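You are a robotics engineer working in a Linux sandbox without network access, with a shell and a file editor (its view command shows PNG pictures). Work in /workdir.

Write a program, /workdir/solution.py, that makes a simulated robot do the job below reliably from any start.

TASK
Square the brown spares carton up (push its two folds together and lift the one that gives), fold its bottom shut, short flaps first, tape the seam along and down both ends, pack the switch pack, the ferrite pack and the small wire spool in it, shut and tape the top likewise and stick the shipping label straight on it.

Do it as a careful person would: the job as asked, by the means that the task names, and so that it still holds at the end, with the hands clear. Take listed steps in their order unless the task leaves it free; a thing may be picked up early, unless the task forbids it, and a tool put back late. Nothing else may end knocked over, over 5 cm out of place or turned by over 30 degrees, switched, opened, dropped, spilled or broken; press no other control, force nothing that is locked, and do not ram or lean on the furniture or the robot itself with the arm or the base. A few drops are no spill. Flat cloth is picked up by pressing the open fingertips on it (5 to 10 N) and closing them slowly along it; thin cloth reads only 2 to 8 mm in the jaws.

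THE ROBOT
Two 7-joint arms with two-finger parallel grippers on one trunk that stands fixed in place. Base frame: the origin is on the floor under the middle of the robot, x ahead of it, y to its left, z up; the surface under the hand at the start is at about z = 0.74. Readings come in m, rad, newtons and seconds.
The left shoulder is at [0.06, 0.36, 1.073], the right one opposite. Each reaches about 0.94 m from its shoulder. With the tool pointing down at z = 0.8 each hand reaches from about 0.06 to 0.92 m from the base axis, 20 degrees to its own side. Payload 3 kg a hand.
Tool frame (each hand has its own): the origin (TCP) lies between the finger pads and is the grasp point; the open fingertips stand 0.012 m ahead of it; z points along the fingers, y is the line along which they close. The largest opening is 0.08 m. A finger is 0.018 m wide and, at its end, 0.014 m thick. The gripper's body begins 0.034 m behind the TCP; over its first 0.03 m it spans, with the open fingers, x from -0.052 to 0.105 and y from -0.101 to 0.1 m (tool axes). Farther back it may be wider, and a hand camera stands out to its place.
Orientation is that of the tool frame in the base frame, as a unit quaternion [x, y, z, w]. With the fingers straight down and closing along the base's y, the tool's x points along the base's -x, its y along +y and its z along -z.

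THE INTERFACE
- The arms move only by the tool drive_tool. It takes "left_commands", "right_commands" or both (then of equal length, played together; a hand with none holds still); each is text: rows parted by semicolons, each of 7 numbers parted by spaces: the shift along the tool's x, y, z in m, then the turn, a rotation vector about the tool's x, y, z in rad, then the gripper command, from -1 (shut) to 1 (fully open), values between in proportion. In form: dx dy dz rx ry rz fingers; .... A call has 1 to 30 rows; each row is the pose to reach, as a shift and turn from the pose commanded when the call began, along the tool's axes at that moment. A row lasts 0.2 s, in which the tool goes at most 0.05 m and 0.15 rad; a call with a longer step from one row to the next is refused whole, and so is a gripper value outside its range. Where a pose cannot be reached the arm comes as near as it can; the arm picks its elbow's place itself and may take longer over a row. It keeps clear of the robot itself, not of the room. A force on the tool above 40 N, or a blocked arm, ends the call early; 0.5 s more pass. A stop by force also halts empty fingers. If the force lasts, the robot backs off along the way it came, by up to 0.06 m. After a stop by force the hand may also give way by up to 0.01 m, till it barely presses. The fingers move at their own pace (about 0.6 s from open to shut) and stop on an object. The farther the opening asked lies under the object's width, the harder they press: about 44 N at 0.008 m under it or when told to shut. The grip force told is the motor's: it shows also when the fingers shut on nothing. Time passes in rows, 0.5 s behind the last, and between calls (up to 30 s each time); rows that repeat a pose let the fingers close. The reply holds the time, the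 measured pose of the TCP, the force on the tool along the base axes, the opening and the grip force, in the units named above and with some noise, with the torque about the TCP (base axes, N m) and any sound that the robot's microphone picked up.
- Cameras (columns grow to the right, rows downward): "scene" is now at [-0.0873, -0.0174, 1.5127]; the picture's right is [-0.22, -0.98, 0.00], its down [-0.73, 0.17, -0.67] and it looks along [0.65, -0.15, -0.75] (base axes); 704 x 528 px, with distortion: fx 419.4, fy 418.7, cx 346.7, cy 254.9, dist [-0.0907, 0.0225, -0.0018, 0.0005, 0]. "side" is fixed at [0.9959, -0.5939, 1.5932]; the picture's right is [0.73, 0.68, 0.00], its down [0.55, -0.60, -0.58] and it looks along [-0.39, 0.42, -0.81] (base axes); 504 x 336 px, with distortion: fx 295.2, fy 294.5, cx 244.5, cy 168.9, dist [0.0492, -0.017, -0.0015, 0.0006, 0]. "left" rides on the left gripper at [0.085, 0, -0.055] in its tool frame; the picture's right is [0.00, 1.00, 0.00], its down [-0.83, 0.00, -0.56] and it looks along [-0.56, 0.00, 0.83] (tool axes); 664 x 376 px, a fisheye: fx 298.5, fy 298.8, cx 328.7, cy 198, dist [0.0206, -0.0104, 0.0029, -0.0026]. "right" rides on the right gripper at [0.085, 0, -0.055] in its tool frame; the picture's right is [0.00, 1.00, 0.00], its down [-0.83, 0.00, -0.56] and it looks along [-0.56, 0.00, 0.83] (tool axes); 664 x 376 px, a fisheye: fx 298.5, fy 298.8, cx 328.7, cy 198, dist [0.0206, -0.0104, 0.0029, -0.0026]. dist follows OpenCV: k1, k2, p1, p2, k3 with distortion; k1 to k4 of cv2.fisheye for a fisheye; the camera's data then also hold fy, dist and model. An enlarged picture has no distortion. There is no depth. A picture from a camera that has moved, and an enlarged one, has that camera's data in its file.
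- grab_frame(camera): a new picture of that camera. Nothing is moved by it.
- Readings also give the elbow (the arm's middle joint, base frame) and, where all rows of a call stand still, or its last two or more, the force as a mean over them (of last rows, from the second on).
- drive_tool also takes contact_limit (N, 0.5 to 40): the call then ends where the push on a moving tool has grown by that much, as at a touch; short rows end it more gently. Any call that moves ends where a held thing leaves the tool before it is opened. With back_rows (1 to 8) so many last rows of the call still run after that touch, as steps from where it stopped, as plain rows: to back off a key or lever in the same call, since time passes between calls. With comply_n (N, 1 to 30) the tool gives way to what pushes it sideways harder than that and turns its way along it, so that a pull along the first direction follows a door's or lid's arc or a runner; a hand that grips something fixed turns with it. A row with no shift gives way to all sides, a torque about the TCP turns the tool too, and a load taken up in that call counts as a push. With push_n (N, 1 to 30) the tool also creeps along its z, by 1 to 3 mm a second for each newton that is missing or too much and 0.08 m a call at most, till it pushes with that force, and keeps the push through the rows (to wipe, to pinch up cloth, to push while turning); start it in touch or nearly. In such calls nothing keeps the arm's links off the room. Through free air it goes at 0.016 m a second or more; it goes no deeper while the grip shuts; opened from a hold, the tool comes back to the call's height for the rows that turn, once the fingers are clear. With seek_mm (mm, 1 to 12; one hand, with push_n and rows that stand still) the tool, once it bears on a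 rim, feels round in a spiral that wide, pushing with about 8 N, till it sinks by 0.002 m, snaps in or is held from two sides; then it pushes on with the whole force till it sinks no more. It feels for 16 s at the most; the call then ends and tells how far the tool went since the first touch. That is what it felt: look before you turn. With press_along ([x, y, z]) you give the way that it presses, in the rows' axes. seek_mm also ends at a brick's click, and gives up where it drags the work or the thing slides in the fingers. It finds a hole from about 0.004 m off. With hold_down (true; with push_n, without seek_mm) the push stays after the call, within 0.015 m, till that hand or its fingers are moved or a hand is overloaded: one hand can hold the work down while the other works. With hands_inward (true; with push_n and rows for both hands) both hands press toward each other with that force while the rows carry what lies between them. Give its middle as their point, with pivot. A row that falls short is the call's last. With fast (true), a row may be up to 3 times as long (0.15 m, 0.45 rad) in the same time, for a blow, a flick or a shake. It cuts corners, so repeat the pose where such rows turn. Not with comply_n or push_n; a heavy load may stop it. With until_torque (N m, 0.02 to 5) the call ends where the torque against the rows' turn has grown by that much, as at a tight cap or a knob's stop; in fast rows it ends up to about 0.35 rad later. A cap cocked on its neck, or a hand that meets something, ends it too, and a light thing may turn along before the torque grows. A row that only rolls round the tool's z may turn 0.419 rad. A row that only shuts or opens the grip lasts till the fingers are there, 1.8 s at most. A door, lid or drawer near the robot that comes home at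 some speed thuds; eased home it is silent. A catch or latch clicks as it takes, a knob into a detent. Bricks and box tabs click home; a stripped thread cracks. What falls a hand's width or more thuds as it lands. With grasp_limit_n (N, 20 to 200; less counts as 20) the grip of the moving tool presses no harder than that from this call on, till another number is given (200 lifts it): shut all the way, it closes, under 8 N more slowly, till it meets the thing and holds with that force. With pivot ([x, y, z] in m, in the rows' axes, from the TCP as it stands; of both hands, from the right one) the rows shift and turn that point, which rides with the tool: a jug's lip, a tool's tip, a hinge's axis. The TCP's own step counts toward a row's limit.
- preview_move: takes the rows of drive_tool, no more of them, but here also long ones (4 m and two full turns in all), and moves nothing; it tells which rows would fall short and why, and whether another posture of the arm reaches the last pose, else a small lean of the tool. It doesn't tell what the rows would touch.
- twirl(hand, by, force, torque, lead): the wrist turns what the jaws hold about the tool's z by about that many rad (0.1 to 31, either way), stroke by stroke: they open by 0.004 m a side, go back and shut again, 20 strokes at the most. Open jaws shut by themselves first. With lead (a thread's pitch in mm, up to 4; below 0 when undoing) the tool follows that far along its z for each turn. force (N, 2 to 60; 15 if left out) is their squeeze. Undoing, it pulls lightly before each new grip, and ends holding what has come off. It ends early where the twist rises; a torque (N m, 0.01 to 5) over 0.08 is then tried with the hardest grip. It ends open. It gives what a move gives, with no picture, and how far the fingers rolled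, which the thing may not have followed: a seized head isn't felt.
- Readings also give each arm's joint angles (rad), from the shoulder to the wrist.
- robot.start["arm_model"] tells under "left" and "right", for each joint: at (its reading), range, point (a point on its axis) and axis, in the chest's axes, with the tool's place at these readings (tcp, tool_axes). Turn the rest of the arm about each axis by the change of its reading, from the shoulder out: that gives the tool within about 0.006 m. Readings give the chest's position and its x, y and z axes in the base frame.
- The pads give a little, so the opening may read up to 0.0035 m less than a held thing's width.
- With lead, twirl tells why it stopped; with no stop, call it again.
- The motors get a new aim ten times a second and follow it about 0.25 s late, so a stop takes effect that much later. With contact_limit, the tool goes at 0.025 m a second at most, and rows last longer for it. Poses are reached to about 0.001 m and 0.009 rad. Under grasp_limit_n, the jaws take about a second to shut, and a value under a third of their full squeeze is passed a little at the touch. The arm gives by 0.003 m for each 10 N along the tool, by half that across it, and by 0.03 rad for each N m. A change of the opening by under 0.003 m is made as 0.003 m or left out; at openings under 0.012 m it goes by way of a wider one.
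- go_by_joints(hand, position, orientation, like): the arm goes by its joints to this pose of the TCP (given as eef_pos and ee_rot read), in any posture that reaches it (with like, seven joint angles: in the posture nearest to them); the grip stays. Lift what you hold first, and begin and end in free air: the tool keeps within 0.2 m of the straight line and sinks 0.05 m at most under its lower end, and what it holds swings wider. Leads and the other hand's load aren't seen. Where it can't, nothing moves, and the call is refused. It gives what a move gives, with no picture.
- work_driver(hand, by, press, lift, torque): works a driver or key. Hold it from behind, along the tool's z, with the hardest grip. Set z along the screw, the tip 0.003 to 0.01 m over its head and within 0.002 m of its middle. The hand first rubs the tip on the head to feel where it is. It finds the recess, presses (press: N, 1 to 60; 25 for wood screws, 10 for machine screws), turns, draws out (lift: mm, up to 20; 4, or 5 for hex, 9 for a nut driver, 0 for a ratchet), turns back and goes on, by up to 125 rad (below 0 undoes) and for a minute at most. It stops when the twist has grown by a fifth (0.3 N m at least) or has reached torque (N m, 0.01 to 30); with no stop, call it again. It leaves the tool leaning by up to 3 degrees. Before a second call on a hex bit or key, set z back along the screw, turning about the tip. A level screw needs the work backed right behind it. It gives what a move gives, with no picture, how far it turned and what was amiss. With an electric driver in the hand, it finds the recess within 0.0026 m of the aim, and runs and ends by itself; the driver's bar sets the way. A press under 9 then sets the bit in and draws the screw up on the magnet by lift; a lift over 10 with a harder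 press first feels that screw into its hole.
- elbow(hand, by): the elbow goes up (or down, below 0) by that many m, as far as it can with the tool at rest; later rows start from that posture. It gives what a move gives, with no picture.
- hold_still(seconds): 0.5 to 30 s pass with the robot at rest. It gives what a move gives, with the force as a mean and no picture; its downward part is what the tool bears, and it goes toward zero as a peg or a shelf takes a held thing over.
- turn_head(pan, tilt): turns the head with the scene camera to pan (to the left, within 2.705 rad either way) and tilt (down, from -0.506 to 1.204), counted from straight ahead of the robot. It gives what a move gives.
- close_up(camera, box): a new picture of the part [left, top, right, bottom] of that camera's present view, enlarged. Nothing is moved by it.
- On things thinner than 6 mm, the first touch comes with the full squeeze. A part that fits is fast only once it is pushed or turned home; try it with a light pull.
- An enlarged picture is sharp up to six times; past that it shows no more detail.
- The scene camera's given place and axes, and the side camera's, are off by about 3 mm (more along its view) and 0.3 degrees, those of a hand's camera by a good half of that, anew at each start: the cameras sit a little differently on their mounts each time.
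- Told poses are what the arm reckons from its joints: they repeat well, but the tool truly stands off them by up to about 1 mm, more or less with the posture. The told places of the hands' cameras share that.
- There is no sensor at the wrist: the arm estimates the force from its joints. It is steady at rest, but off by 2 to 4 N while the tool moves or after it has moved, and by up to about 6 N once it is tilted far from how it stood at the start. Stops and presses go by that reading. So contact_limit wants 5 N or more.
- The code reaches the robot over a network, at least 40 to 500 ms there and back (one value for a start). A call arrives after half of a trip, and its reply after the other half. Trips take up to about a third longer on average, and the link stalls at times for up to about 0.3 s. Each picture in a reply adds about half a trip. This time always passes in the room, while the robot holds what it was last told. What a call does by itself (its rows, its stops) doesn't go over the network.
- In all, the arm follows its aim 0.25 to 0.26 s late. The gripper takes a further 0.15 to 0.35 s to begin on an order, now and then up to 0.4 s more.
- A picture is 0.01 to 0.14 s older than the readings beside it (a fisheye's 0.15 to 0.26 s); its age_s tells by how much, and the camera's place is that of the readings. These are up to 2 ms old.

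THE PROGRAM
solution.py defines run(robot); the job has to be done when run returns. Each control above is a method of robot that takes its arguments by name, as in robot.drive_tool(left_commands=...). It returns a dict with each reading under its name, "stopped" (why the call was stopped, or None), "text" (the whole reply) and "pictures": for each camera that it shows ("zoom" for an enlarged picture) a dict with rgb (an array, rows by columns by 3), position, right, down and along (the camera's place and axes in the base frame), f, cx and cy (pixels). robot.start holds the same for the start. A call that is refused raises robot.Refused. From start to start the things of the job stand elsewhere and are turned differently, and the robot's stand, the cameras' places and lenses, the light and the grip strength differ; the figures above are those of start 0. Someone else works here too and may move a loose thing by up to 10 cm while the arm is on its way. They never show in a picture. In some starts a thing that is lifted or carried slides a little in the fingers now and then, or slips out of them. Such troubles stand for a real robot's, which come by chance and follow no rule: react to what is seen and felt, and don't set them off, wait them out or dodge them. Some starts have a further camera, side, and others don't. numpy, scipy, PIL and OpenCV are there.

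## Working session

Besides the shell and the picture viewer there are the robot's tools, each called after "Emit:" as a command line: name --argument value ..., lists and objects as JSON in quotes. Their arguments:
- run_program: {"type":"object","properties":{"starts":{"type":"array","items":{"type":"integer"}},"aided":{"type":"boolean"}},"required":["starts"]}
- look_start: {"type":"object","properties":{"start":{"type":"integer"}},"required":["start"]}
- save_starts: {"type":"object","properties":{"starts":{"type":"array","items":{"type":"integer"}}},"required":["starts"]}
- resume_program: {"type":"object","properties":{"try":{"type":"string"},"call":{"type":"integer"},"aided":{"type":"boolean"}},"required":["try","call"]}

Start 0 reads:
clock: 0.0
left_eef_pos: [0.5713, 0.1143, 0.9961]
left_ee_rot: [-0.004, 1.0, -0.002, 0.0]
left_ft_force: [0.0, 0.0, 0.0]
left_wrist_torque: [0.0, 0.0, 0.0]
left_width: 0.08
left_grip_force: 0.1
left_joint angles: [0.354, 0.141, 0.096, 2.094, -0.014, 0.906, 0.466]
left_elbow: [0.1751, 0.3089, 1.3742]
right_eef_pos: [0.5364, -0.3293, 0.9773]
right_ee_rot: [0.0, 1.0, 0.0, 0.0]
right_ft_force: [0.0, 0.0, 0.0]
right_wrist_torque: [0.0, 0.0, 0.0]
right_width: 0.08
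right_grip_force: 0.0
right_joint angles: [0.01, -0.079, 0.054, 2.426, 0.007, 0.794, 0.061]
right_elbow: [0.1171, -0.3551, 1.394]
chest position: [-0.0, -0.0001, 1.073]
chest axes: [[1.0, 0.0, 0.0], [0.0, 1.0, 0.0], [0.0, 0.0, 1.0]]
head pan, tilt: [-0.223, 0.841]
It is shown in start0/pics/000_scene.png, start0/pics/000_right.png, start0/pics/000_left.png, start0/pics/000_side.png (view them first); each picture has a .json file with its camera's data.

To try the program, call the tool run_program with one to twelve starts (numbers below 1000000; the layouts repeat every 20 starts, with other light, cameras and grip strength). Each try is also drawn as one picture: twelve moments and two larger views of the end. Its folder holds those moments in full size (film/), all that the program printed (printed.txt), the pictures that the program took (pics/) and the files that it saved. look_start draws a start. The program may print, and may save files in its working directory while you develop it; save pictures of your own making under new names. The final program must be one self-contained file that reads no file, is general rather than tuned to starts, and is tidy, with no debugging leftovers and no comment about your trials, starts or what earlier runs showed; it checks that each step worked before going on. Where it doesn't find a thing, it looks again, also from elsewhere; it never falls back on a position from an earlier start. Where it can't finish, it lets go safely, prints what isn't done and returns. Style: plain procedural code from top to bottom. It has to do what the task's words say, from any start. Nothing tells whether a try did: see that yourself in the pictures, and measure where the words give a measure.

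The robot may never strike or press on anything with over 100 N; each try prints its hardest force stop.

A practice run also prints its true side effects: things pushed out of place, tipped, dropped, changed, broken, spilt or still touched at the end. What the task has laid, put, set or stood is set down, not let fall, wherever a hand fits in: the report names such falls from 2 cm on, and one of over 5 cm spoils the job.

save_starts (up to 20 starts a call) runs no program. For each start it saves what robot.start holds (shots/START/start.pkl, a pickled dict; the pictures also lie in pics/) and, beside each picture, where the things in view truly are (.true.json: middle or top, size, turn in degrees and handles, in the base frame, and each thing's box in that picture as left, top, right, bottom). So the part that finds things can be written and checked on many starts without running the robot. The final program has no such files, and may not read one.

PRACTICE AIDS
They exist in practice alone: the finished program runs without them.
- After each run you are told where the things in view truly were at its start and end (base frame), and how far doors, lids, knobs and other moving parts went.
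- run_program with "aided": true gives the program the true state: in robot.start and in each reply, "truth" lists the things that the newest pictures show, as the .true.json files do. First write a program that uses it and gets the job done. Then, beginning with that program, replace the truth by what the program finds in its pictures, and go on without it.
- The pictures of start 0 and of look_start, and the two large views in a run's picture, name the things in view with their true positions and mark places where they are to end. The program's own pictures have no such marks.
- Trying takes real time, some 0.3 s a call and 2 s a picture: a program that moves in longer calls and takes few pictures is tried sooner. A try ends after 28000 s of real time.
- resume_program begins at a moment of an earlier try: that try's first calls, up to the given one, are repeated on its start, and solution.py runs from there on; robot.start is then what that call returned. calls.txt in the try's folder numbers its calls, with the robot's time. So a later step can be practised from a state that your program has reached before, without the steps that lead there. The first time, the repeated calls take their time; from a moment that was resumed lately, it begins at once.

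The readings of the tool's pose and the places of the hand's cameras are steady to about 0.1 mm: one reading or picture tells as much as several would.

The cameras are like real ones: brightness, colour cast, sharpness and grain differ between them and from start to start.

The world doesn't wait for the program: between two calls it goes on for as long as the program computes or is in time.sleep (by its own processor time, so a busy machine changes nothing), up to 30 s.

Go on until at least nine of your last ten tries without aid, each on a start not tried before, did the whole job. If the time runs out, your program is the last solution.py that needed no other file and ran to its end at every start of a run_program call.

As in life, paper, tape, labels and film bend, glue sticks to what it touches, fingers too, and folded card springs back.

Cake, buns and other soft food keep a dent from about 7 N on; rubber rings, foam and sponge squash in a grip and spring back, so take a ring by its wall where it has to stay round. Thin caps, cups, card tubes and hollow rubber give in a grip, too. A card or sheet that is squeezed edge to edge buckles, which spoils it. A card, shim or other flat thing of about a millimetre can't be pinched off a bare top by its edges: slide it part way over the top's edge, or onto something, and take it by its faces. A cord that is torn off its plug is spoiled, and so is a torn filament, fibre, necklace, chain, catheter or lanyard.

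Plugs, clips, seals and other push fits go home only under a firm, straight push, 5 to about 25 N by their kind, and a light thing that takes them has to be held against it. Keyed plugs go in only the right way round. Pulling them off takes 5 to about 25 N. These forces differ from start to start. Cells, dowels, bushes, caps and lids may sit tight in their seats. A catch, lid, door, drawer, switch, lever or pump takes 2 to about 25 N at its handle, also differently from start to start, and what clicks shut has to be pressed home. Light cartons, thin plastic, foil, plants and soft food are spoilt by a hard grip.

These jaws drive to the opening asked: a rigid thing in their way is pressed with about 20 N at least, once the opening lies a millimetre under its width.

```bash
cd /workdir; ls -laR . | head -60; nproc; free -g; python3 -c "import numpy, scipy, cv2, PIL; print(numpy.__version__, scipy.__version__, cv2.__version__)"
```

```text
.:
total 16
drwxr-xr-x  4 agent agent 4096 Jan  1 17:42 .
drwxr-xr-x 22 root  root  4096 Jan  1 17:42 ..
drwxr-xr-x  2 agent agent 4096 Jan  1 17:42 pics
drwxr-xr-x  3 agent agent 4096 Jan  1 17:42 start0

./pics:
total 8
drwxr-xr-x 2 agent agent 4096 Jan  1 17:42 .
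drwxr-xr-x 4 agent agent 4096 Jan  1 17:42 ..

./start0:
total 12
drwxr-xr-x 3 agent agent 4096 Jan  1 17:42 .
drwxr-xr-x 4 agent agent 4096 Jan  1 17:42 ..
drwxr-xr-x 2 agent agent 4096 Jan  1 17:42 pics

./start0/pics:
total 1532
drwxr-xr-x 2 agent agent   4096 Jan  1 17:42 .
drwxr-xr-x 3 agent agent   4096 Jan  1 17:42 ..
-rw-r--r-- 1 agent agent    272 Jan  1  1970 000_left.json
-rw-r--r-- 1 agent agent 354010 Jan  1  1970 000_left.png
-rw-r--r-- 1 agent agent    272 Jan  1  1970 000_right.json
-rw-r--r-- 1 agent agent 359691 Jan  1  1970 000_right.png
-rw-r--r-- 1 agent agent    278 Jan  1  1970 000_scene.json
-rw-r--r-- 1 agent agent 563400 Jan  1  1970 000_scene.png
-rw-r--r-- 1 agent agent    274 Jan  1  1970 000_side.json
-rw-r--r-- 1 agent agent 260706 Jan  1  1970 000_side.png
2
               total        used        free      shared  buff/cache   available
Mem:               3           0           3           0           0           3
Swap:              0           0           0
2.3.5 1.16.1 4.12.0
```

View /workdir/start0/pics/000_scene.png

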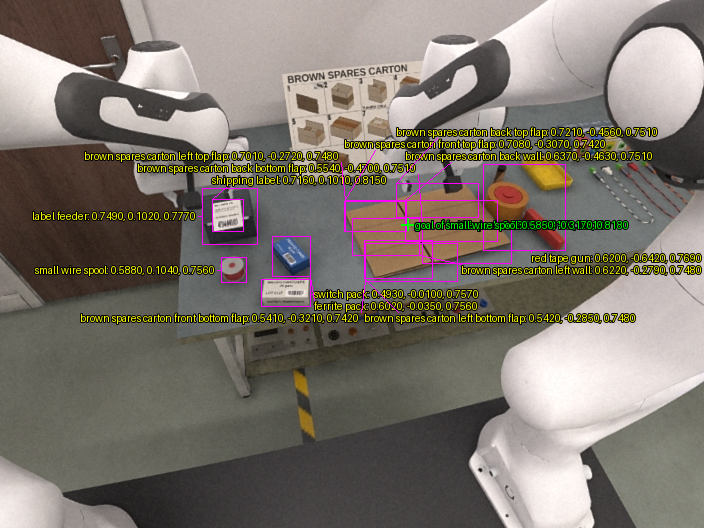

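View /workdir/start0/pics/000_side.png

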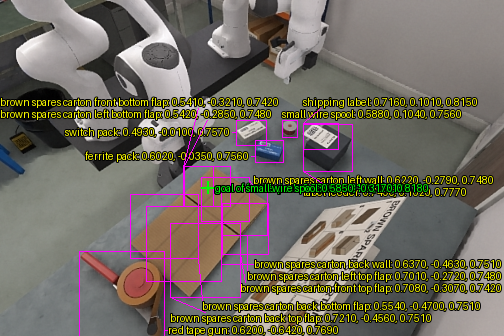

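View /workdir/start0/pics/000_left.png

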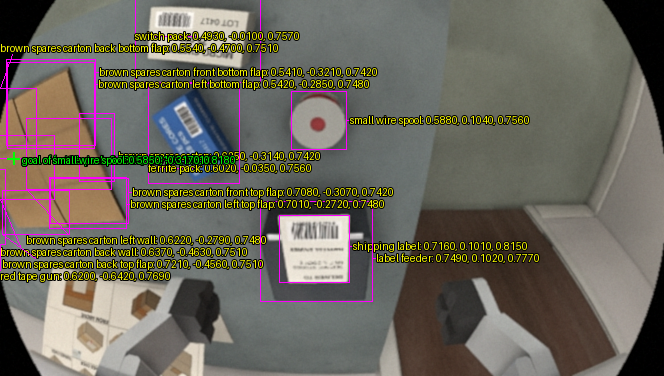

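View /workdir/start0/pics/000_right.png

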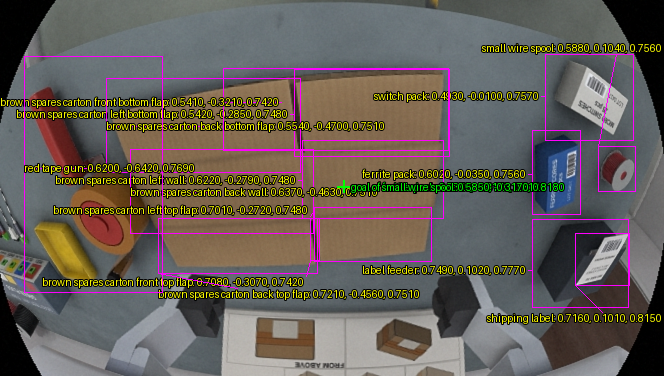

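Emit:
save_starts --starts '[0,1,2,3,4,5,6,7,8,9,10,11,12,13,14,15,16,17,18,19]'

```text
shots/0: start.pkl, pics/000_scene.true.json, pics/000_right.true.json, pics/000_left.true.json, pics/000_side.true.json
shots/1: start.pkl, pics/000_scene.true.json, pics/000_right.true.json, pics/000_left.true.json, pics/000_side.true.json
shots/2: start.pkl, pics/000_scene.true.json, pics/000_right.true.json, pics/000_left.true.json, pics/000_side.true.json
shots/3: start.pkl, pics/000_scene.true.json, pics/000_right.true.json, pics/000_left.true.json, pics/000_side.true.json
shots/4: start.pkl, pics/000_scene.true.json, pics/000_right.true.json, pics/000_left.true.json, pics/000_side.true.json
shots/5: start.pkl, pics/000_scene.true.json, pics/000_right.true.json, pics/000_left.true.json, pics/000_side.true.json
shots/6: start.pkl, pics/000_scene.true.json, pics/000_right.true.json, pics/000_left.true.json, pics/000_side.true.json
shots/7: start.pkl, pics/000_scene.true.json, pics/000_right.true.json, pics/000_left.true.json, pics/000_side.true.json
shots/8: start.pkl, pics/000_scene.true.json, pics/000_right.true.json, pics/000_left.true.json, pics/000_side.true.json
shots/9: start.pkl, pics/000_scene.true.json, pics/000_right.true.json, pics/000_left.true.json, pics/000_side.true.json
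shots/10: start.pkl, pics/000_scene.true.json, pics/000_right.true.json, pics/000_left.true.json, pics/000_side.true.json
shots/11: start.pkl, pics/000_scene.true.json, pics/000_right.true.json, pics/000_left.true.json, pics/000_side.true.json
shots/12: start.pkl, pics/000_scene.true.json, pics/000_right.true.json, pics/000_left.true.json, pics/000_side.true.json
shots/13: start.pkl, pics/000_scene.true.json, pics/000_right.true.json, pics/000_left.true.json, pics/000_side.true.json
shots/14: start.pkl, pics/000_scene.true.json, pics/000_right.true.json, pics/000_left.true.json, pics/000_side.true.json
shots/15: start.pkl, pics/000_scene.true.json, pics/000_right.true.json, pics/000_left.true.json, pics/000_side.true.json
shots/16: start.pkl, pics/000_scene.true.json, pics/000_right.true.json, pics/000_left.true.json, pics/000_side.true.json
shots/17: start.pkl, pics/000_scene.true.json, pics/000_right.true.json, pics/000_left.true.json, pics/000_side.true.json
shots/18: start.pkl, pics/000_scene.true.json, pics/000_right.true.json, pics/000_left.true.json, pics/000_side.true.json
shots/19: start.pkl, pics/000_scene.true.json, pics/000_right.true.json, pics/000_left.true.json, pics/000_side.true.json
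```

```bash
cd /workdir; cat start0/pics/*.json; ls -R shots | head -40
```

```text
{"position": [0.4868, 0.113, 1.0508], "right": [-0.0094, 1.0, -0.0029], "down": [0.8268, 0.0095, 0.5624], "along": [0.5624, 0.0029, -0.8268], "f": 298.5, "cx": 328.7, "cy": 198.0, "fy": 298.8, "dist": [0.0206, -0.0104, 0.0029, -0.0026], "model": "fisheye", "age_s": 0.195}{"position": [0.4513, -0.3297, 1.0325], "right": [-0.0003, 1.0, 0.0009], "down": [0.8267, -0.0002, 0.5627], "along": [0.5627, 0.001, -0.8267], "f": 298.5, "cx": 328.7, "cy": 198.0, "fy": 298.8, "dist": [0.0206, -0.0104, 0.0029, -0.0026], "model": "fisheye", "age_s": 0.21}{"position": [-0.0873, -0.0174, 1.5127], "right": [-0.2215, -0.9752, 0.0], "down": [-0.7266, 0.165, -0.667], "along": [0.6504, -0.1477, -0.7451], "f": 419.4, "cx": 346.7, "cy": 254.9, "fy": 418.7, "dist": [-0.0907, 0.0225, -0.0018, 0.0005, 0], "model": "radial", "age_s": 0.078}{"position": [0.9959, -0.5939, 1.5932], "right": [0.7325, 0.6808, 0.0], "down": [0.5546, -0.5967, -0.58], "along": [-0.3948, 0.4248, -0.8146], "f": 295.2, "cx": 244.5, "cy": 168.9, "fy": 294.5, "dist": [0.0492, -0.017, -0.0015, 0.0006, 0], "model": "radial", "age_s": 0.072}shots:
0
1
10
11
12
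13
14
15
16
17
18
19
2
3
4
5
6
7
8
9

shots/0:
pics
start.pkl

shots/0/pics:
000_left.json
000_left.png
000_left.true.json
000_right.json
000_right.png
000_right.true.json
000_scene.json
000_scene.png
000_scene.true.json
000_side.json
000_side.png
000_side.true.json
```

```bash
cd /workdir; cat shots/0/pics/000_scene.true.json; echo; python3 -c "
import pickle
s=pickle.load(open('shots/0/start.pkl','rb'))
for k,v in s.items():
    if k=='pictures':
        for c,p in v.items(): print(c,{a:(b if a!='rgb' else b.shape) for a,b in p.items()})
    else: print(k,repr(v)[:3000])
"
```

```text
{"time_s": 0.0, "things": [{"name": "brown spares carton", "centre": [0.625, -0.314, 0.742], "size": [0.22, 0.091, 0.004], "yaw": -85.0, "tilt": 0, "foot_top_z": [0.74, 0.743]}, {"name": "switch pack", "centre": [0.493, -0.01, 0.757], "size": [0.1, 0.052, 0.034], "yaw": -102.0, "tilt": 0, "foot_top_z": [0.74, 0.774], "box": [261, 279, 310, 306]}, {"name": "brown spares carton inside", "top": [0.585, -0.317, 0.818], "size": [0.208, 0.138], "yaw": -85.0}, {"name": "ferrite pack", "centre": [0.602, -0.035, 0.756], "size": [0.09, 0.05, 0.032], "yaw": -157.0, "tilt": 0, "foot_top_z": [0.74, 0.772], "box": [272, 236, 310, 276]}, {"name": "small wire spool", "centre": [0.588, 0.104, 0.756], "size": [0.054, 0.054, 0.032], "yaw": 76.0, "tilt": 0, "foot_top_z": [0.74, 0.772], "box": [221, 257, 246, 282]}, {"name": "shipping label", "centre": [0.716, 0.101, 0.815], "size": [0.07, 0.1, 0.0], "yaw": -89.0, "tilt": 0, "foot_top_z": [0.814, 0.816], "box": [212, 199, 243, 231]}, {"name": "brown spares carton left bottom flap", "centre": [0.542, -0.285, 0.748], "handles": [[0.514, -0.312, 0.749]], "moves": "turns", "axis": [0.08, -1.0, 0.03], "pivot": [0.58, -0.282, 0.748], "now": 0.0, "shut_open": [90.0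, 0.0], "box": [364, 240, 432, 278]}, {"name": "brown spares carton front bottom flap", "centre": [0.541, -0.321, 0.742], "handles": [[0.509, -0.288, 0.742]], "moves": "turns", "axis": [-0.08, 1.0, 0.0], "pivot": [0.579, -0.318, 0.742], "now": 0.0, "shut_open": [90.0, 0.0], "box": [365, 243, 457, 281]}, {"name": "brown spares carton left wall", "centre": [0.622, -0.279, 0.748], "moves": "turns", "axis": [-1.0, -0.08, 0.0], "pivot": [0.628, -0.353, 0.749], "now": 2.0, "shut_open": [90.0, 0.0], "box": [352, 218, 419, 255]}, {"name": "brown spares carton back bottom flap", "centre": [0.554, -0.47, 0.751], "handles": [[0.527, -0.508, 0.751]], "moves": "turns", "axis": [0.08, -1.0, 0.0], "pivot": [0.592, -0.467, 0.751], "now": 0.0, "shut_open": [90.0, 0.0], "box": [422, 223, 511, 263]}, {"name": "brown spares carton back wall", "centre": [0.637, -0.463, 0.751], "moves": "turns", "axis": [-1.0, -0.08, 0.0], "pivot": [0.646, -0.573, 0.749], "now": 178.0, "shut_open": [90.0, 0.0], "box": [405, 200, 497, 241]}, {"name": "label feeder", "centre": [0.749, 0.102, 0.777], "size": [0.12, 0.118, 0.075], "yaw": -89.0, "tilt": 0, "foot_top_z": [0.74, 0.815], "box": [202, 188, 257, 244]}, {"name": "brown spares carton left top flap", "centre": [0.701, -0.272, 0.748], "handles": [[0.731, -0.27, 0.748]], "moves": "turns", "axis": [-0.08, 1.0, -0.03], "pivot": [0.663, -0.275, 0.748], "now": 0.0, "shut_open": [90.0, 0.0], "box": [345, 200, 406, 231]}, {"name": "brown spares carton front top flap", "centre": [0.708, -0.307, 0.742], "handles": [[0.738, -0.304, 0.742]], "moves": "turns", "axis": [0.08, -1.0, 0.0], "pivot": [0.67, -0.31, 0.742], "now": 0.0, "shut_open": [90.0, 0.0], "box": [344, 201, 406, 231]}, {"name": "brown spares carton back top flap", "centre": [0.721, -0.456, 0.751], "handles":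 [[0.75, -0.454, 0.751]], "moves": "turns", "axis": [-0.08, 1.0, 0.0], "pivot": [0.683, -0.459, 0.751], "now": 0.0, "shut_open": [90.0, 0.0], "box": [396, 183, 478, 217]}, {"name": "red tape gun", "centre": [0.62, -0.642, 0.769], "size": [0.307, 0.125, 0.058], "yaw": 10.0, "tilt": 0, "foot_top_z": [0.74, 0.798], "handles": [[0.531, -0.675, 0.769]], "box": [483, 164, 565, 250]}]}
stopped None
text 'clock: 0.0\nleft_eef_pos: [0.5713, 0.1143, 0.9961]\nleft_ee_rot: [-0.004, 1.0, -0.002, 0.0]\nleft_ft_force: [0.0, 0.0, 0.0]\nleft_wrist_torque: [0.0, 0.0, 0.0]\nleft_width: 0.08\nleft_grip_force: 0.1\nleft_joint angles: [0.354, 0.141, 0.096, 2.094, -0.014, 0.906, 0.466]\nleft_elbow: [0.1751, 0.3089, 1.3742]\nright_eef_pos: [0.5364, -0.3293, 0.9773]\nright_ee_rot: [0.0, 1.0, 0.0, 0.0]\nright_ft_force: [0.0, 0.0, 0.0]\nright_wrist_torque: [0.0, 0.0, 0.0]\nright_width: 0.08\nright_grip_force: 0.0\nright_joint angles: [0.01, -0.079, 0.054, 2.426, 0.007, 0.794, 0.061]\nright_elbow: [0.1171, -0.3551, 1.394]\nchest position: [-0.0, -0.0001, 1.073]\nchest axes: [[1.0, 0.0, 0.0], [0.0, 1.0, 0.0], [0.0, 0.0, 1.0]]\nhead pan, tilt: [-0.223, 0.841]'
clock 0.0
left_eef_pos [0.5713, 0.1143, 0.9961]
left_ee_rot [-0.004, 1.0, -0.002, 0.0]
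left_ft_force [0.0, 0.0, 0.0]
left_wrist_torque [0.0, 0.0, 0.0]
left_width 0.08
left_grip_force 0.1
left_joint angles [0.354, 0.141, 0.096, 2.094, -0.014, 0.906, 0.466]
left_elbow [0.1751, 0.3089, 1.3742]
right_eef_pos [0.5364, -0.3293, 0.9773]
right_ee_rot [0.0, 1.0, 0.0, 0.0]
right_ft_force [0.0, 0.0, 0.0]
right_wrist_torque [0.0, 0.0, 0.0]
right_width 0.08
right_grip_force 0.0
right_joint angles [0.01, -0.079, 0.054, 2.426, 0.007, 0.794, 0.061]
right_elbow [0.1171, -0.3551, 1.394]
chest position [-0.0, -0.0001, 1.073]
chest axes [[1.0, 0.0, 0.0], [0.0, 1.0, 0.0], [0.0, 0.0, 1.0]]
head pan, tilt [-0.223, 0.841]
scene {'position': array([-0.0873, -0.0174,  1.5127]), 'right': array([-0.2215, -0.9752,  0.    ]), 'down': array([-0.7266,  0.165 , -0.667 ]), 'along': array([ 0.6504, -0.1477, -0.7451]), 'f': 419.4, 'cx': 346.7, 'cy': 254.9, 'fy': 418.7, 'dist': array([-0.0907,  0.0225, -0.0018,  0.0005,  0.    ]), 'model': 'radial', 'age_s': 0.078, 'rgb': (528, 704, 3)}
right {'position': array([ 0.4513, -0.3297,  1.0325]), 'right': array([-3.e-04,  1.e+00,  9.e-04]), 'down': array([ 8.267e-01, -2.000e-04,  5.627e-01]), 'along': array([ 0.5627,  0.001 , -0.8267]), 'f': 298.5, 'cx': 328.7, 'cy': 198.0, 'fy': 298.8, 'dist': array([ 0.0206, -0.0104,  0.0029, -0.0026]), 'model': 'fisheye', 'age_s': 0.21, 'rgb': (376, 664, 3)}
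left {'position': array([0.4868, 0.113 , 1.0508]), 'right': array([-0.0094,  1.    , -0.0029]), 'down': array([0.8268, 0.0095, 0.5624]), 'along': array([ 0.5624,  0.0029, -0.8268]), 'f': 298.5, 'cx': 328.7, 'cy': 198.0, 'fy': 298.8, 'dist': array([ 0.0206, -0.0104,  0.0029, -0.0026]), 'model': 'fisheye', 'age_s': 0.195, 'rgb': (376, 664, 3)}
side {'position': array([ 0.9959, -0.5939,  1.5932]), 'right': array([0.7325, 0.6808, 0.    ]), 'down': array([ 0.5546, -0.5967, -0.58  ]), 'along': array([-0.3948,  0.4248, -0.8146]), 'f': 295.2, 'cx': 244.5, 'cy': 168.9, 'fy': 294.5, 'dist': array([ 0.0492, -0.017 , -0.0015,  0.0006,  0.    ]), 'model': 'radial', 'age_s': 0.072, 'rgb': (336, 504, 3)}
arm_model {'left': {'at': [0.35395, 0.14067, 0.09564, 2.09422, -0.01344, 0.90617, 0.46565], 'range': [[-2.86234, 2.86234], [-1.72788, 1.72788], [-2.86234, 2.86234], [0.10472, 3.03687], [-2.86234, 2.86234], [-0.57596, 3.12414], [-3.64774, 2.07694]], 'point': [[0.06, 0.36, 0.0], [0.06, 0.36, 0.0], [0.1016, 0.3446, 0.3129], [0.1751, 0.3091, 0.3014], [0.4925, 0.1537, 0.1299], [0.4925, 0.1537, 0.1299], [0.5714, 0.1145, 0.023]], 'axis': [[0.0, 0.0, -1.0], [0.3467, 0.938, 0.0], [-0.1315, 0.0486, -0.9901], [0.4338, 0.9009, -0.0134], [-0.7063, 0.3492, 0.6157], [0.4413, 0.8974, -0.0028], [0.0, 0.0031, 1.0]], 'slides': [False, False, False, False, False, False, False], 'tcp': [0.5714, 0.1142, -0.077], 'tool_axes': [[-1.0, -0.0086, 0.0], [-0.0086, 1.0, -0.0031], [0.0, -0.0031, -1.0]]}, 'right': {'at': [0.01012, -0.07871, 0.05445, 2.42583, 0.00628, 0.79378, 0.06039], 'range': [[-2.86234, 2.86234], [-1.72788, 1.72788], [-2.86234, 2.86234], [0.10472, 3.03687], [-2.86234, 2.86234], [-0.57596, 3.12414], [-3.64774, 2.07694]], 'point': [[0.06, -0.36, 0.0], [0.06, -0.36, 0.0], [0.0352, -0.3602, 0.315], [0.1172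, -0.3549, 0.3215], [0.4483, -0.3345, 0.1112], [0.4483, -0.3345, 0.1112], [0.5362, -0.3292, 0.0043]], 'axis': [[0.0, 0.0, 1.0], [-0.0101, 1.0, 0.0], [-0.0786, -0.0008, 0.9969], [-0.0643, 0.9979, -0.0043], [0.7121, 0.0429, -0.7008], [-0.0599, 0.9982, 0.0002], [0.0005, 0.0002, -1.0]], 'slides': [False, False, False, False, False, False, False], 'tcp': [0.5363, -0.3292, -0.0957], 'tool_axes': [[-1.0, 0.0005, -0.0005], [0.0005, 1.0, 0.0002], [0.0005, 0.0002, -1.0]]}}
```

View /workdir/shots/0/pics/000_scene.png

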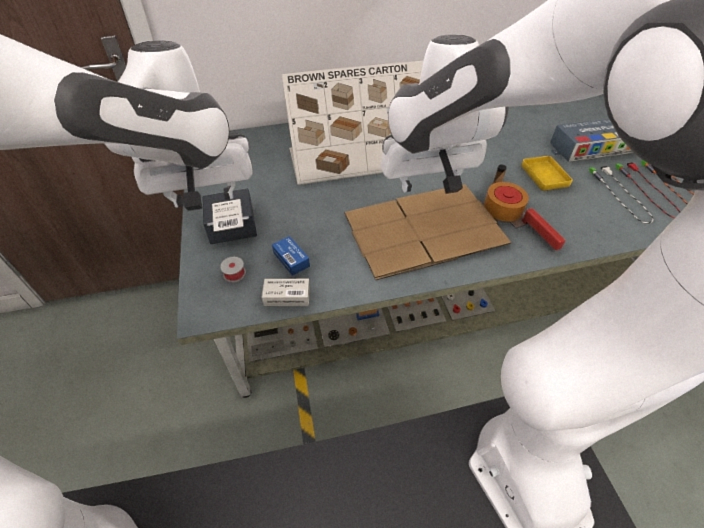

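View /workdir/shots/0/pics/000_right.png

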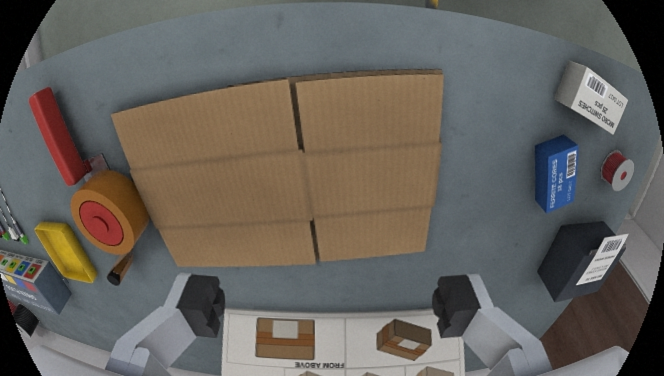

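```bash
cd /workdir; python3 -c "
import json,glob,pickle
for i in range(20):
    T={}
    for f in glob.glob(f'shots/{i}/pics/*.true.json'):
        for t in json.load(open(f))['things']: T[t['name']]=t
    s=pickle.load(open(f'shots/{i}/start.pkl','rb'))
    print('---',i, s['left_eef_pos'], s['right_eef_pos'], s['chest position'], s['head pan, tilt'])
    for n in ['brown spares carton','brown spares carton inside','switch pack','ferrite pack','small wire spool','shipping label','label feeder','red tape gun']:
        t=T.get(n)
        if t: print('  ',n, t.get('centre',t.get('top')), t['size'], t['yaw'], t.get('handles',''))
    print('   others', [n for n in T if 'carton' not in n and n not in ['switch pack','ferrite pack','small wire spool','shipping label','label feeder','red tape gun']])
"
python3 -c "
from PIL import Image
W,H=528,396
for k in range(2):
    im=Image.new('RGB',(W*3,H*4))
    for j in range(10):
        i=k*10+j
        im.paste(Image.open(f'shots/{i}/pics/000_scene.png').resize((W,H)),((j%3)*W,(j//3)*H))
    im.save(f'pics/ov{k}.png')
"
```

```text
--- 0 [0.5713, 0.1143, 0.9961] [0.5364, -0.3293, 0.9773] [-0.0, -0.0001, 1.073] [-0.223, 0.841]
   brown spares carton [0.625, -0.314, 0.742] [0.22, 0.091, 0.004] -85.0 
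   brown spares carton inside [0.585, -0.317, 0.818] [0.208, 0.138] -85.0 
   switch pack [0.493, -0.01, 0.757] [0.1, 0.052, 0.034] -102.0 
   ferrite pack [0.602, -0.035, 0.756] [0.09, 0.05, 0.032] -157.0 
   small wire spool [0.588, 0.104, 0.756] [0.054, 0.054, 0.032] 76.0 
   shipping label [0.716, 0.101, 0.815] [0.07, 0.1, 0.0] -89.0 
   label feeder [0.749, 0.102, 0.777] [0.12, 0.118, 0.075] -89.0 
   red tape gun [0.62, -0.642, 0.769] [0.307, 0.125, 0.058] 10.0 [[0.531, -0.675, 0.769]]
   others []
--- 1 [0.4067, 0.0565, 1.0512] [0.5601, -0.3769, 0.9781] [-0.0, 0.0, 1.0731] [-0.23, 0.923]
   brown spares carton [0.511, -0.291, 0.742] [0.22, 0.091, 0.004] -93.0 
   brown spares carton inside [0.472, -0.289, 0.818] [0.208, 0.138] -93.0 
   switch pack [0.402, -0.052, 0.757] [0.1, 0.052, 0.034] 120.0 
   ferrite pack [0.552, -0.056, 0.756] [0.09, 0.05, 0.032] 134.0 
   small wire spool [0.427, 0.105, 0.756] [0.054, 0.054, 0.032] 120.0 
   shipping label [0.595, 0.088, 0.815] [0.07, 0.1, 0.0] -87.0 
   red tape gun [0.536, -0.622, 0.769] [0.307, 0.125, 0.058] 6.0 [[0.445, -0.649, 0.769]]
   others []
--- 2 [0.4787, 0.2673, 1.0524] [0.5522, -0.2632, 1.0242] [-0.0, 0.0001, 1.073] [-0.037, 0.801]
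   brown spares carton [0.657, -0.102, 0.742] [0.22, 0.091, 0.004] -90.0 
   brown spares carton inside [0.618, -0.102, 0.818] [0.208, 0.138] -90.0 
   switch pack [0.578, 0.098, 0.757] [0.1, 0.052, 0.034] -85.0 
   ferrite pack [0.686, 0.108, 0.756] [0.09, 0.05, 0.032] 153.0 
   small wire spool [0.577, 0.198, 0.756] [0.054, 0.054, 0.032] 100.0 
   shipping label [0.791, 0.18, 0.815] [0.07, 0.1, 0.0] -90.0 
   red tape gun [0.731, -0.531, 0.769] [0.307, 0.125, 0.058] 6.0 [[0.64, -0.557, 0.769]]
   others []
--- 3 [0.6274, 0.1532, 1.025] [0.5529, -0.3727, 0.9838] [0.0001, 0.0001, 1.0729] [-0.161, 0.953]
   brown spares carton [0.474, -0.203, 0.742] [0.22, 0.091, 0.004] -86.0 
   brown spares carton inside [0.435, -0.206, 0.818] [0.208, 0.138] -86.0 
   switch pack [0.352, -0.005, 0.757] [0.1, 0.052, 0.034] -147.0 
   ferrite pack [0.478, 0.002, 0.756] [0.09, 0.05, 0.032] 39.0 
   small wire spool [0.45, 0.143, 0.756] [0.054, 0.054, 0.032] 59.0 
   shipping label [0.589, 0.163, 0.815] [0.07, 0.1, 0.0] -83.0 
   label feeder [0.622, 0.167, 0.777] [0.12, 0.118, 0.075] -83.0 
   red tape gun [0.485, -0.597, 0.769] [0.307, 0.125, 0.058] -16.0 [[0.39, -0.588, 0.769]]
   others []
--- 4 [0.4776, 0.253, 1.0654] [0.5987, -0.1605, 1.0048] [-0.0001, 0.0003, 1.073] [-0.005, 0.836]
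   brown spares carton [0.624, -0.135, 0.742] [0.22, 0.091, 0.004] -91.0 
   brown spares carton inside [0.585, -0.135, 0.818] [0.208, 0.138] -91.0 
   switch pack [0.498, 0.115, 0.757] [0.1, 0.052, 0.034] -157.0 
   ferrite pack [0.624, 0.152, 0.756] [0.09, 0.05, 0.032] -144.0 
   small wire spool [0.54, 0.255, 0.756] [0.054, 0.054, 0.032] 81.0 
   shipping label [0.733, 0.263, 0.815] [0.07, 0.1, 0.0] -88.0 
   others []
--- 5 [0.6197, 0.1933, 1.0107] [0.5428, -0.2034, 1.0541] [0.0, -0.0, 1.0729] [-0.009, 0.789]
   brown spares carton [0.666, -0.215, 0.742] [0.22, 0.091, 0.004] -94.0 
   brown spares carton inside [0.627, -0.213, 0.818] [0.208, 0.138] -94.0 
   switch pack [0.565, -0.005, 0.757] [0.1, 0.052, 0.034] 84.0 
   ferrite pack [0.702, 0.052, 0.756] [0.09, 0.05, 0.032] 38.0 
   small wire spool [0.622, 0.174, 0.756] [0.054, 0.054, 0.032] 89.0 
   shipping label [0.745, 0.19, 0.815] [0.07, 0.1, 0.0] -91.0 
   label feeder [0.778, 0.19, 0.777] [0.12, 0.118, 0.075] -91.0 
   others []
--- 6 [0.6061, 0.2694, 1.0707] [0.4421, -0.2672, 0.9889] [-0.0001, 0.0, 1.073] [-0.147, 0.782]
   brown spares carton [0.616, -0.208, 0.742] [0.22, 0.091, 0.004] -78.0 
   brown spares carton inside [0.578, -0.216, 0.818] [0.208, 0.138] -78.0 
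   switch pack [0.524, 0.015, 0.757] [0.1, 0.052, 0.034] -35.0 
   ferrite pack [0.645, 0.092, 0.756] [0.09, 0.05, 0.032] 85.0 
   small wire spool [0.561, 0.18, 0.756] [0.054, 0.054, 0.032] 86.0 
   shipping label [0.742, 0.15, 0.815] [0.07, 0.1, 0.0] -90.0 
   label feeder [0.775, 0.15, 0.777] [0.12, 0.118, 0.075] -90.0 
   others []
--- 7 [0.4598, 0.3695, 0.9826] [0.6105, -0.1509, 1.0352] [-0.0001, 0.0, 1.073] [0.319, 0.929]
   brown spares carton [0.522, -0.044, 0.742] [0.22, 0.091, 0.004] -83.0 
   brown spares carton inside [0.483, -0.048, 0.818] [0.208, 0.138] -83.0 
   switch pack [0.458, 0.153, 0.757] [0.1, 0.052, 0.034] -65.0 
   ferrite pack [0.569, 0.226, 0.756] [0.09, 0.05, 0.032] -77.0 
   small wire spool [0.489, 0.334, 0.756] [0.054, 0.054, 0.032] 84.0 
   shipping label [0.682, 0.271, 0.815] [0.07, 0.1, 0.0] -68.0 
   label feeder [0.712, 0.283, 0.777] [0.12, 0.118, 0.075] -68.0 
   red tape gun [0.58, -0.38, 0.769] [0.307, 0.125, 0.058] -2.0 [[0.486, -0.395, 0.769]]
   others []
--- 8 [0.5187, 0.2923, 1.0793] [0.5466, -0.1458, 1.0783] [0.0, 0.0, 1.073] [0.175, 0.909]
   brown spares carton [0.452, -0.062, 0.742] [0.22, 0.091, 0.004] -71.0 
   brown spares carton inside [0.415, -0.075, 0.818] [0.208, 0.138] -71.0 
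   switch pack [0.337, 0.142, 0.757] [0.1, 0.052, 0.034] -177.0 
   ferrite pack [0.47, 0.241, 0.756] [0.09, 0.05, 0.032] -9.0 
   small wire spool [0.416, 0.338, 0.756] [0.054, 0.054, 0.032] 71.0 
   shipping label [0.593, 0.261, 0.815] [0.07, 0.1, 0.0] -102.0 
   label feeder [0.625, 0.255, 0.777] [0.12, 0.118, 0.075] -102.0 
   others []
--- 9 [0.4962, 0.212, 0.9851] [0.4845, -0.1692, 1.0451] [-0.0001, -0.0, 1.0731] [0.037, 0.84]
   brown spares carton [0.581, -0.181, 0.742] [0.22, 0.091, 0.004] -95.0 
   brown spares carton inside [0.542, -0.177, 0.818] [0.208, 0.138] -95.0 
   switch pack [0.463, 0.105, 0.757] [0.1, 0.052, 0.034] -64.0 
   ferrite pack [0.576, 0.118, 0.756] [0.09, 0.05, 0.032] -87.0 
   small wire spool [0.498, 0.235, 0.756] [0.054, 0.054, 0.032] 98.0 
   shipping label [0.664, 0.177, 0.815] [0.07, 0.1, 0.0] -84.0 
   label feeder [0.697, 0.181, 0.777] [0.12, 0.118, 0.075] -84.0 
   others []
--- 10 [0.6392, 0.2242, 0.9907] [0.5955, -0.2408, 0.9889] [-0.0, -0.0, 1.0728] [0.01, 0.799]
   brown spares carton [0.666, -0.152, 0.742] [0.22, 0.091, 0.004] -95.0 
   brown spares carton inside [0.627, -0.149, 0.818] [0.208, 0.138] -95.0 
   switch pack [0.546, 0.003, 0.757] [0.1, 0.052, 0.034] 57.0 
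   ferrite pack [0.648, 0.058, 0.756] [0.09, 0.05, 0.032] -79.0 
   small wire spool [0.649, 0.177, 0.756] [0.054, 0.054, 0.032] 84.0 
   shipping label [0.776, 0.142, 0.815] [0.07, 0.1, 0.0] -114.0 
   label feeder [0.806, 0.128, 0.777] [0.12, 0.118, 0.075] -114.0 
   others []
--- 11 [0.5782, 0.1977, 1.056] [0.4731, -0.2201, 1.0772] [-0.0, 0.0, 1.0731] [0.017, 0.887]
   brown spares carton [0.528, -0.166, 0.742] [0.22, 0.091, 0.004] -94.0 
   brown spares carton inside [0.489, -0.164, 0.818] [0.208, 0.138] -94.0 
   switch pack [0.397, 0.037, 0.757] [0.1, 0.052, 0.034] 50.0 
   ferrite pack [0.52, 0.053, 0.756] [0.09, 0.05, 0.032] 156.0 
   small wire spool [0.491, 0.179, 0.756] [0.054, 0.054, 0.032] 55.0 
   shipping label [0.639, 0.168, 0.815] [0.07, 0.1, 0.0] -82.0 
   label feeder [0.671, 0.173, 0.777] [0.12, 0.118, 0.075] -82.0 
   others []
--- 12 [0.5624, 0.2756, 1.031] [0.5852, -0.2566, 1.0042] [-0.0, 0.0, 1.0731] [0.054, 0.796]
   brown spares carton [0.669, -0.155, 0.742] [0.22, 0.091, 0.004] -84.0 
   brown spares carton inside [0.629, -0.159, 0.818] [0.208, 0.138] -84.0 
   switch pack [0.562, 0.087, 0.757] [0.1, 0.052, 0.034] 10.0 
   ferrite pack [0.691, 0.113, 0.756] [0.09, 0.05, 0.032] 161.0 
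   small wire spool [0.618, 0.224, 0.756] [0.054, 0.054, 0.032] 91.0 
   shipping label [0.771, 0.24, 0.815] [0.07, 0.1, 0.0] -97.0 
   others []
--- 13 [0.5828, 0.3444, 1.0556] [0.6376, -0.1557, 1.0362] [0.0, -0.0001, 1.073] [0.185, 0.787]
   brown spares carton [0.628, -0.036, 0.742] [0.22, 0.091, 0.004] -95.0 
   brown spares carton inside [0.589, -0.033, 0.818] [0.208, 0.138] -95.0 
   switch pack [0.533, 0.183, 0.757] [0.1, 0.052, 0.034] -74.0 
   ferrite pack [0.643, 0.171, 0.756] [0.09, 0.05, 0.032] 21.0 
   small wire spool [0.529, 0.293, 0.756] [0.054, 0.054, 0.032] 83.0 
   shipping label [0.741, 0.252, 0.815] [0.07, 0.1, 0.0] -84.0 
   others []
--- 14 [0.5131, 0.278, 1.0447] [0.5905, -0.194, 1.0804] [-0.0001, 0.0001, 1.073] [0.101, 0.796]
   brown spares carton [0.608, -0.108, 0.742] [0.22, 0.091, 0.004] -80.0 
   brown spares carton inside [0.569, -0.115, 0.818] [0.208, 0.138] -80.0 
   switch pack [0.513, 0.159, 0.757] [0.1, 0.052, 0.034] 26.0 
   ferrite pack [0.629, 0.109, 0.756] [0.09, 0.05, 0.032] -87.0 
   small wire spool [0.542, 0.276, 0.756] [0.054, 0.054, 0.032] 94.0 
   shipping label [0.734, 0.257, 0.815] [0.07, 0.1, 0.0] -89.0 
   label feeder [0.767, 0.257, 0.777] [0.12, 0.118, 0.075] -89.0 
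   red tape gun [0.679, -0.489, 0.769] [0.307, 0.125, 0.058] 12.0 [[0.592, -0.526, 0.769]]
   others []
--- 15 [0.5621, 0.3923, 1.0031] [0.5164, -0.1194, 1.0412] [0.0, -0.0001, 1.0729] [0.054, 0.85]
   brown spares carton [0.619, -0.082, 0.742] [0.22, 0.091, 0.004] -97.0 
   brown spares carton inside [0.58, -0.077, 0.818] [0.208, 0.138] -97.0 
   switch pack [0.512, 0.146, 0.757] [0.1, 0.052, 0.034] -112.0 
   ferrite pack [0.606, 0.154, 0.756] [0.09, 0.05, 0.032] -89.0 
   small wire spool [0.538, 0.303, 0.756] [0.054, 0.054, 0.032] 113.0 
   shipping label [0.7, 0.285, 0.815] [0.07, 0.1, 0.0] -88.0 
   label feeder [0.733, 0.286, 0.777] [0.12, 0.118, 0.075] -88.0 
   others []
--- 16 [0.5671, 0.3336, 1.0249] [0.6572, -0.1207, 1.0135] [0.0002, -0.0, 1.0732] [0.12, 0.871]
   brown spares carton [0.479, -0.062, 0.742] [0.22, 0.091, 0.004] -93.0 
   brown spares carton inside [0.44, -0.06, 0.818] [0.208, 0.138] -93.0 
   switch pack [0.417, 0.214, 0.757] [0.1, 0.052, 0.034] -89.0 
   ferrite pack [0.513, 0.177, 0.756] [0.09, 0.05, 0.032] -108.0 
   small wire spool [0.454, 0.323, 0.756] [0.054, 0.054, 0.032] 88.0 
   shipping label [0.605, 0.289, 0.815] [0.07, 0.1, 0.0] -95.0 
   label feeder [0.638, 0.286, 0.777] [0.12, 0.118, 0.075] -95.0 
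   others []
--- 17 [0.6138, 0.283, 0.9891] [0.5936, -0.2909, 0.9922] [0.0001, 0.0, 1.0728] [0.023, 0.808]
   brown spares carton [0.622, -0.168, 0.742] [0.22, 0.091, 0.004] -98.0 
   brown spares carton inside [0.583, -0.163, 0.818] [0.208, 0.138] -98.0 
   switch pack [0.516, 0.051, 0.757] [0.1, 0.052, 0.034] 104.0 
   ferrite pack [0.599, 0.102, 0.756] [0.09, 0.05, 0.032] -96.0 
   small wire spool [0.539, 0.205, 0.756] [0.054, 0.054, 0.032] 85.0 
   shipping label [0.72, 0.237, 0.815] [0.07, 0.1, 0.0] -98.0 
   label feeder [0.753, 0.232, 0.777] [0.12, 0.118, 0.075] -98.0 
   others []
--- 18 [0.528, 0.1603, 1.0157] [0.4494, -0.3317, 1.0704] [-0.0001, -0.0001, 1.0729] [-0.133, 0.831]
   brown spares carton [0.586, -0.245, 0.742] [0.22, 0.091, 0.004] -105.0 
   brown spares carton inside [0.548, -0.234, 0.818] [0.208, 0.138] -105.0 
   switch pack [0.503, 0.005, 0.757] [0.1, 0.052, 0.034] 58.0 
   ferrite pack [0.626, 0.011, 0.756] [0.09, 0.05, 0.032] 49.0 
   small wire spool [0.578, 0.107, 0.756] [0.054, 0.054, 0.032] 95.0 
   shipping label [0.742, 0.1, 0.815] [0.07, 0.1, 0.0] -90.0 
   label feeder [0.775, 0.1, 0.777] [0.12, 0.118, 0.075] -90.0 
   others []
--- 19 [0.5224, 0.1586, 1.023] [0.5105, -0.2742, 1.0172] [-0.0, 0.0001, 1.0731] [0.003, 0.922]
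   brown spares carton [0.476, -0.219, 0.742] [0.22, 0.091, 0.004] -94.0 
   brown spares carton inside [0.437, -0.216, 0.818] [0.208, 0.138] -94.0 
   switch pack [0.37, 0.073, 0.757] [0.1, 0.052, 0.034] 57.0 
   ferrite pack [0.481, 0.041, 0.756] [0.09, 0.05, 0.032] -93.0 
   small wire spool [0.435, 0.227, 0.756] [0.054, 0.054, 0.032] 84.0 
   shipping label [0.571, 0.181, 0.815] [0.07, 0.1, 0.0] -84.0 
   label feeder [0.604, 0.184, 0.777] [0.12, 0.118, 0.075] -84.0 
   others []
```

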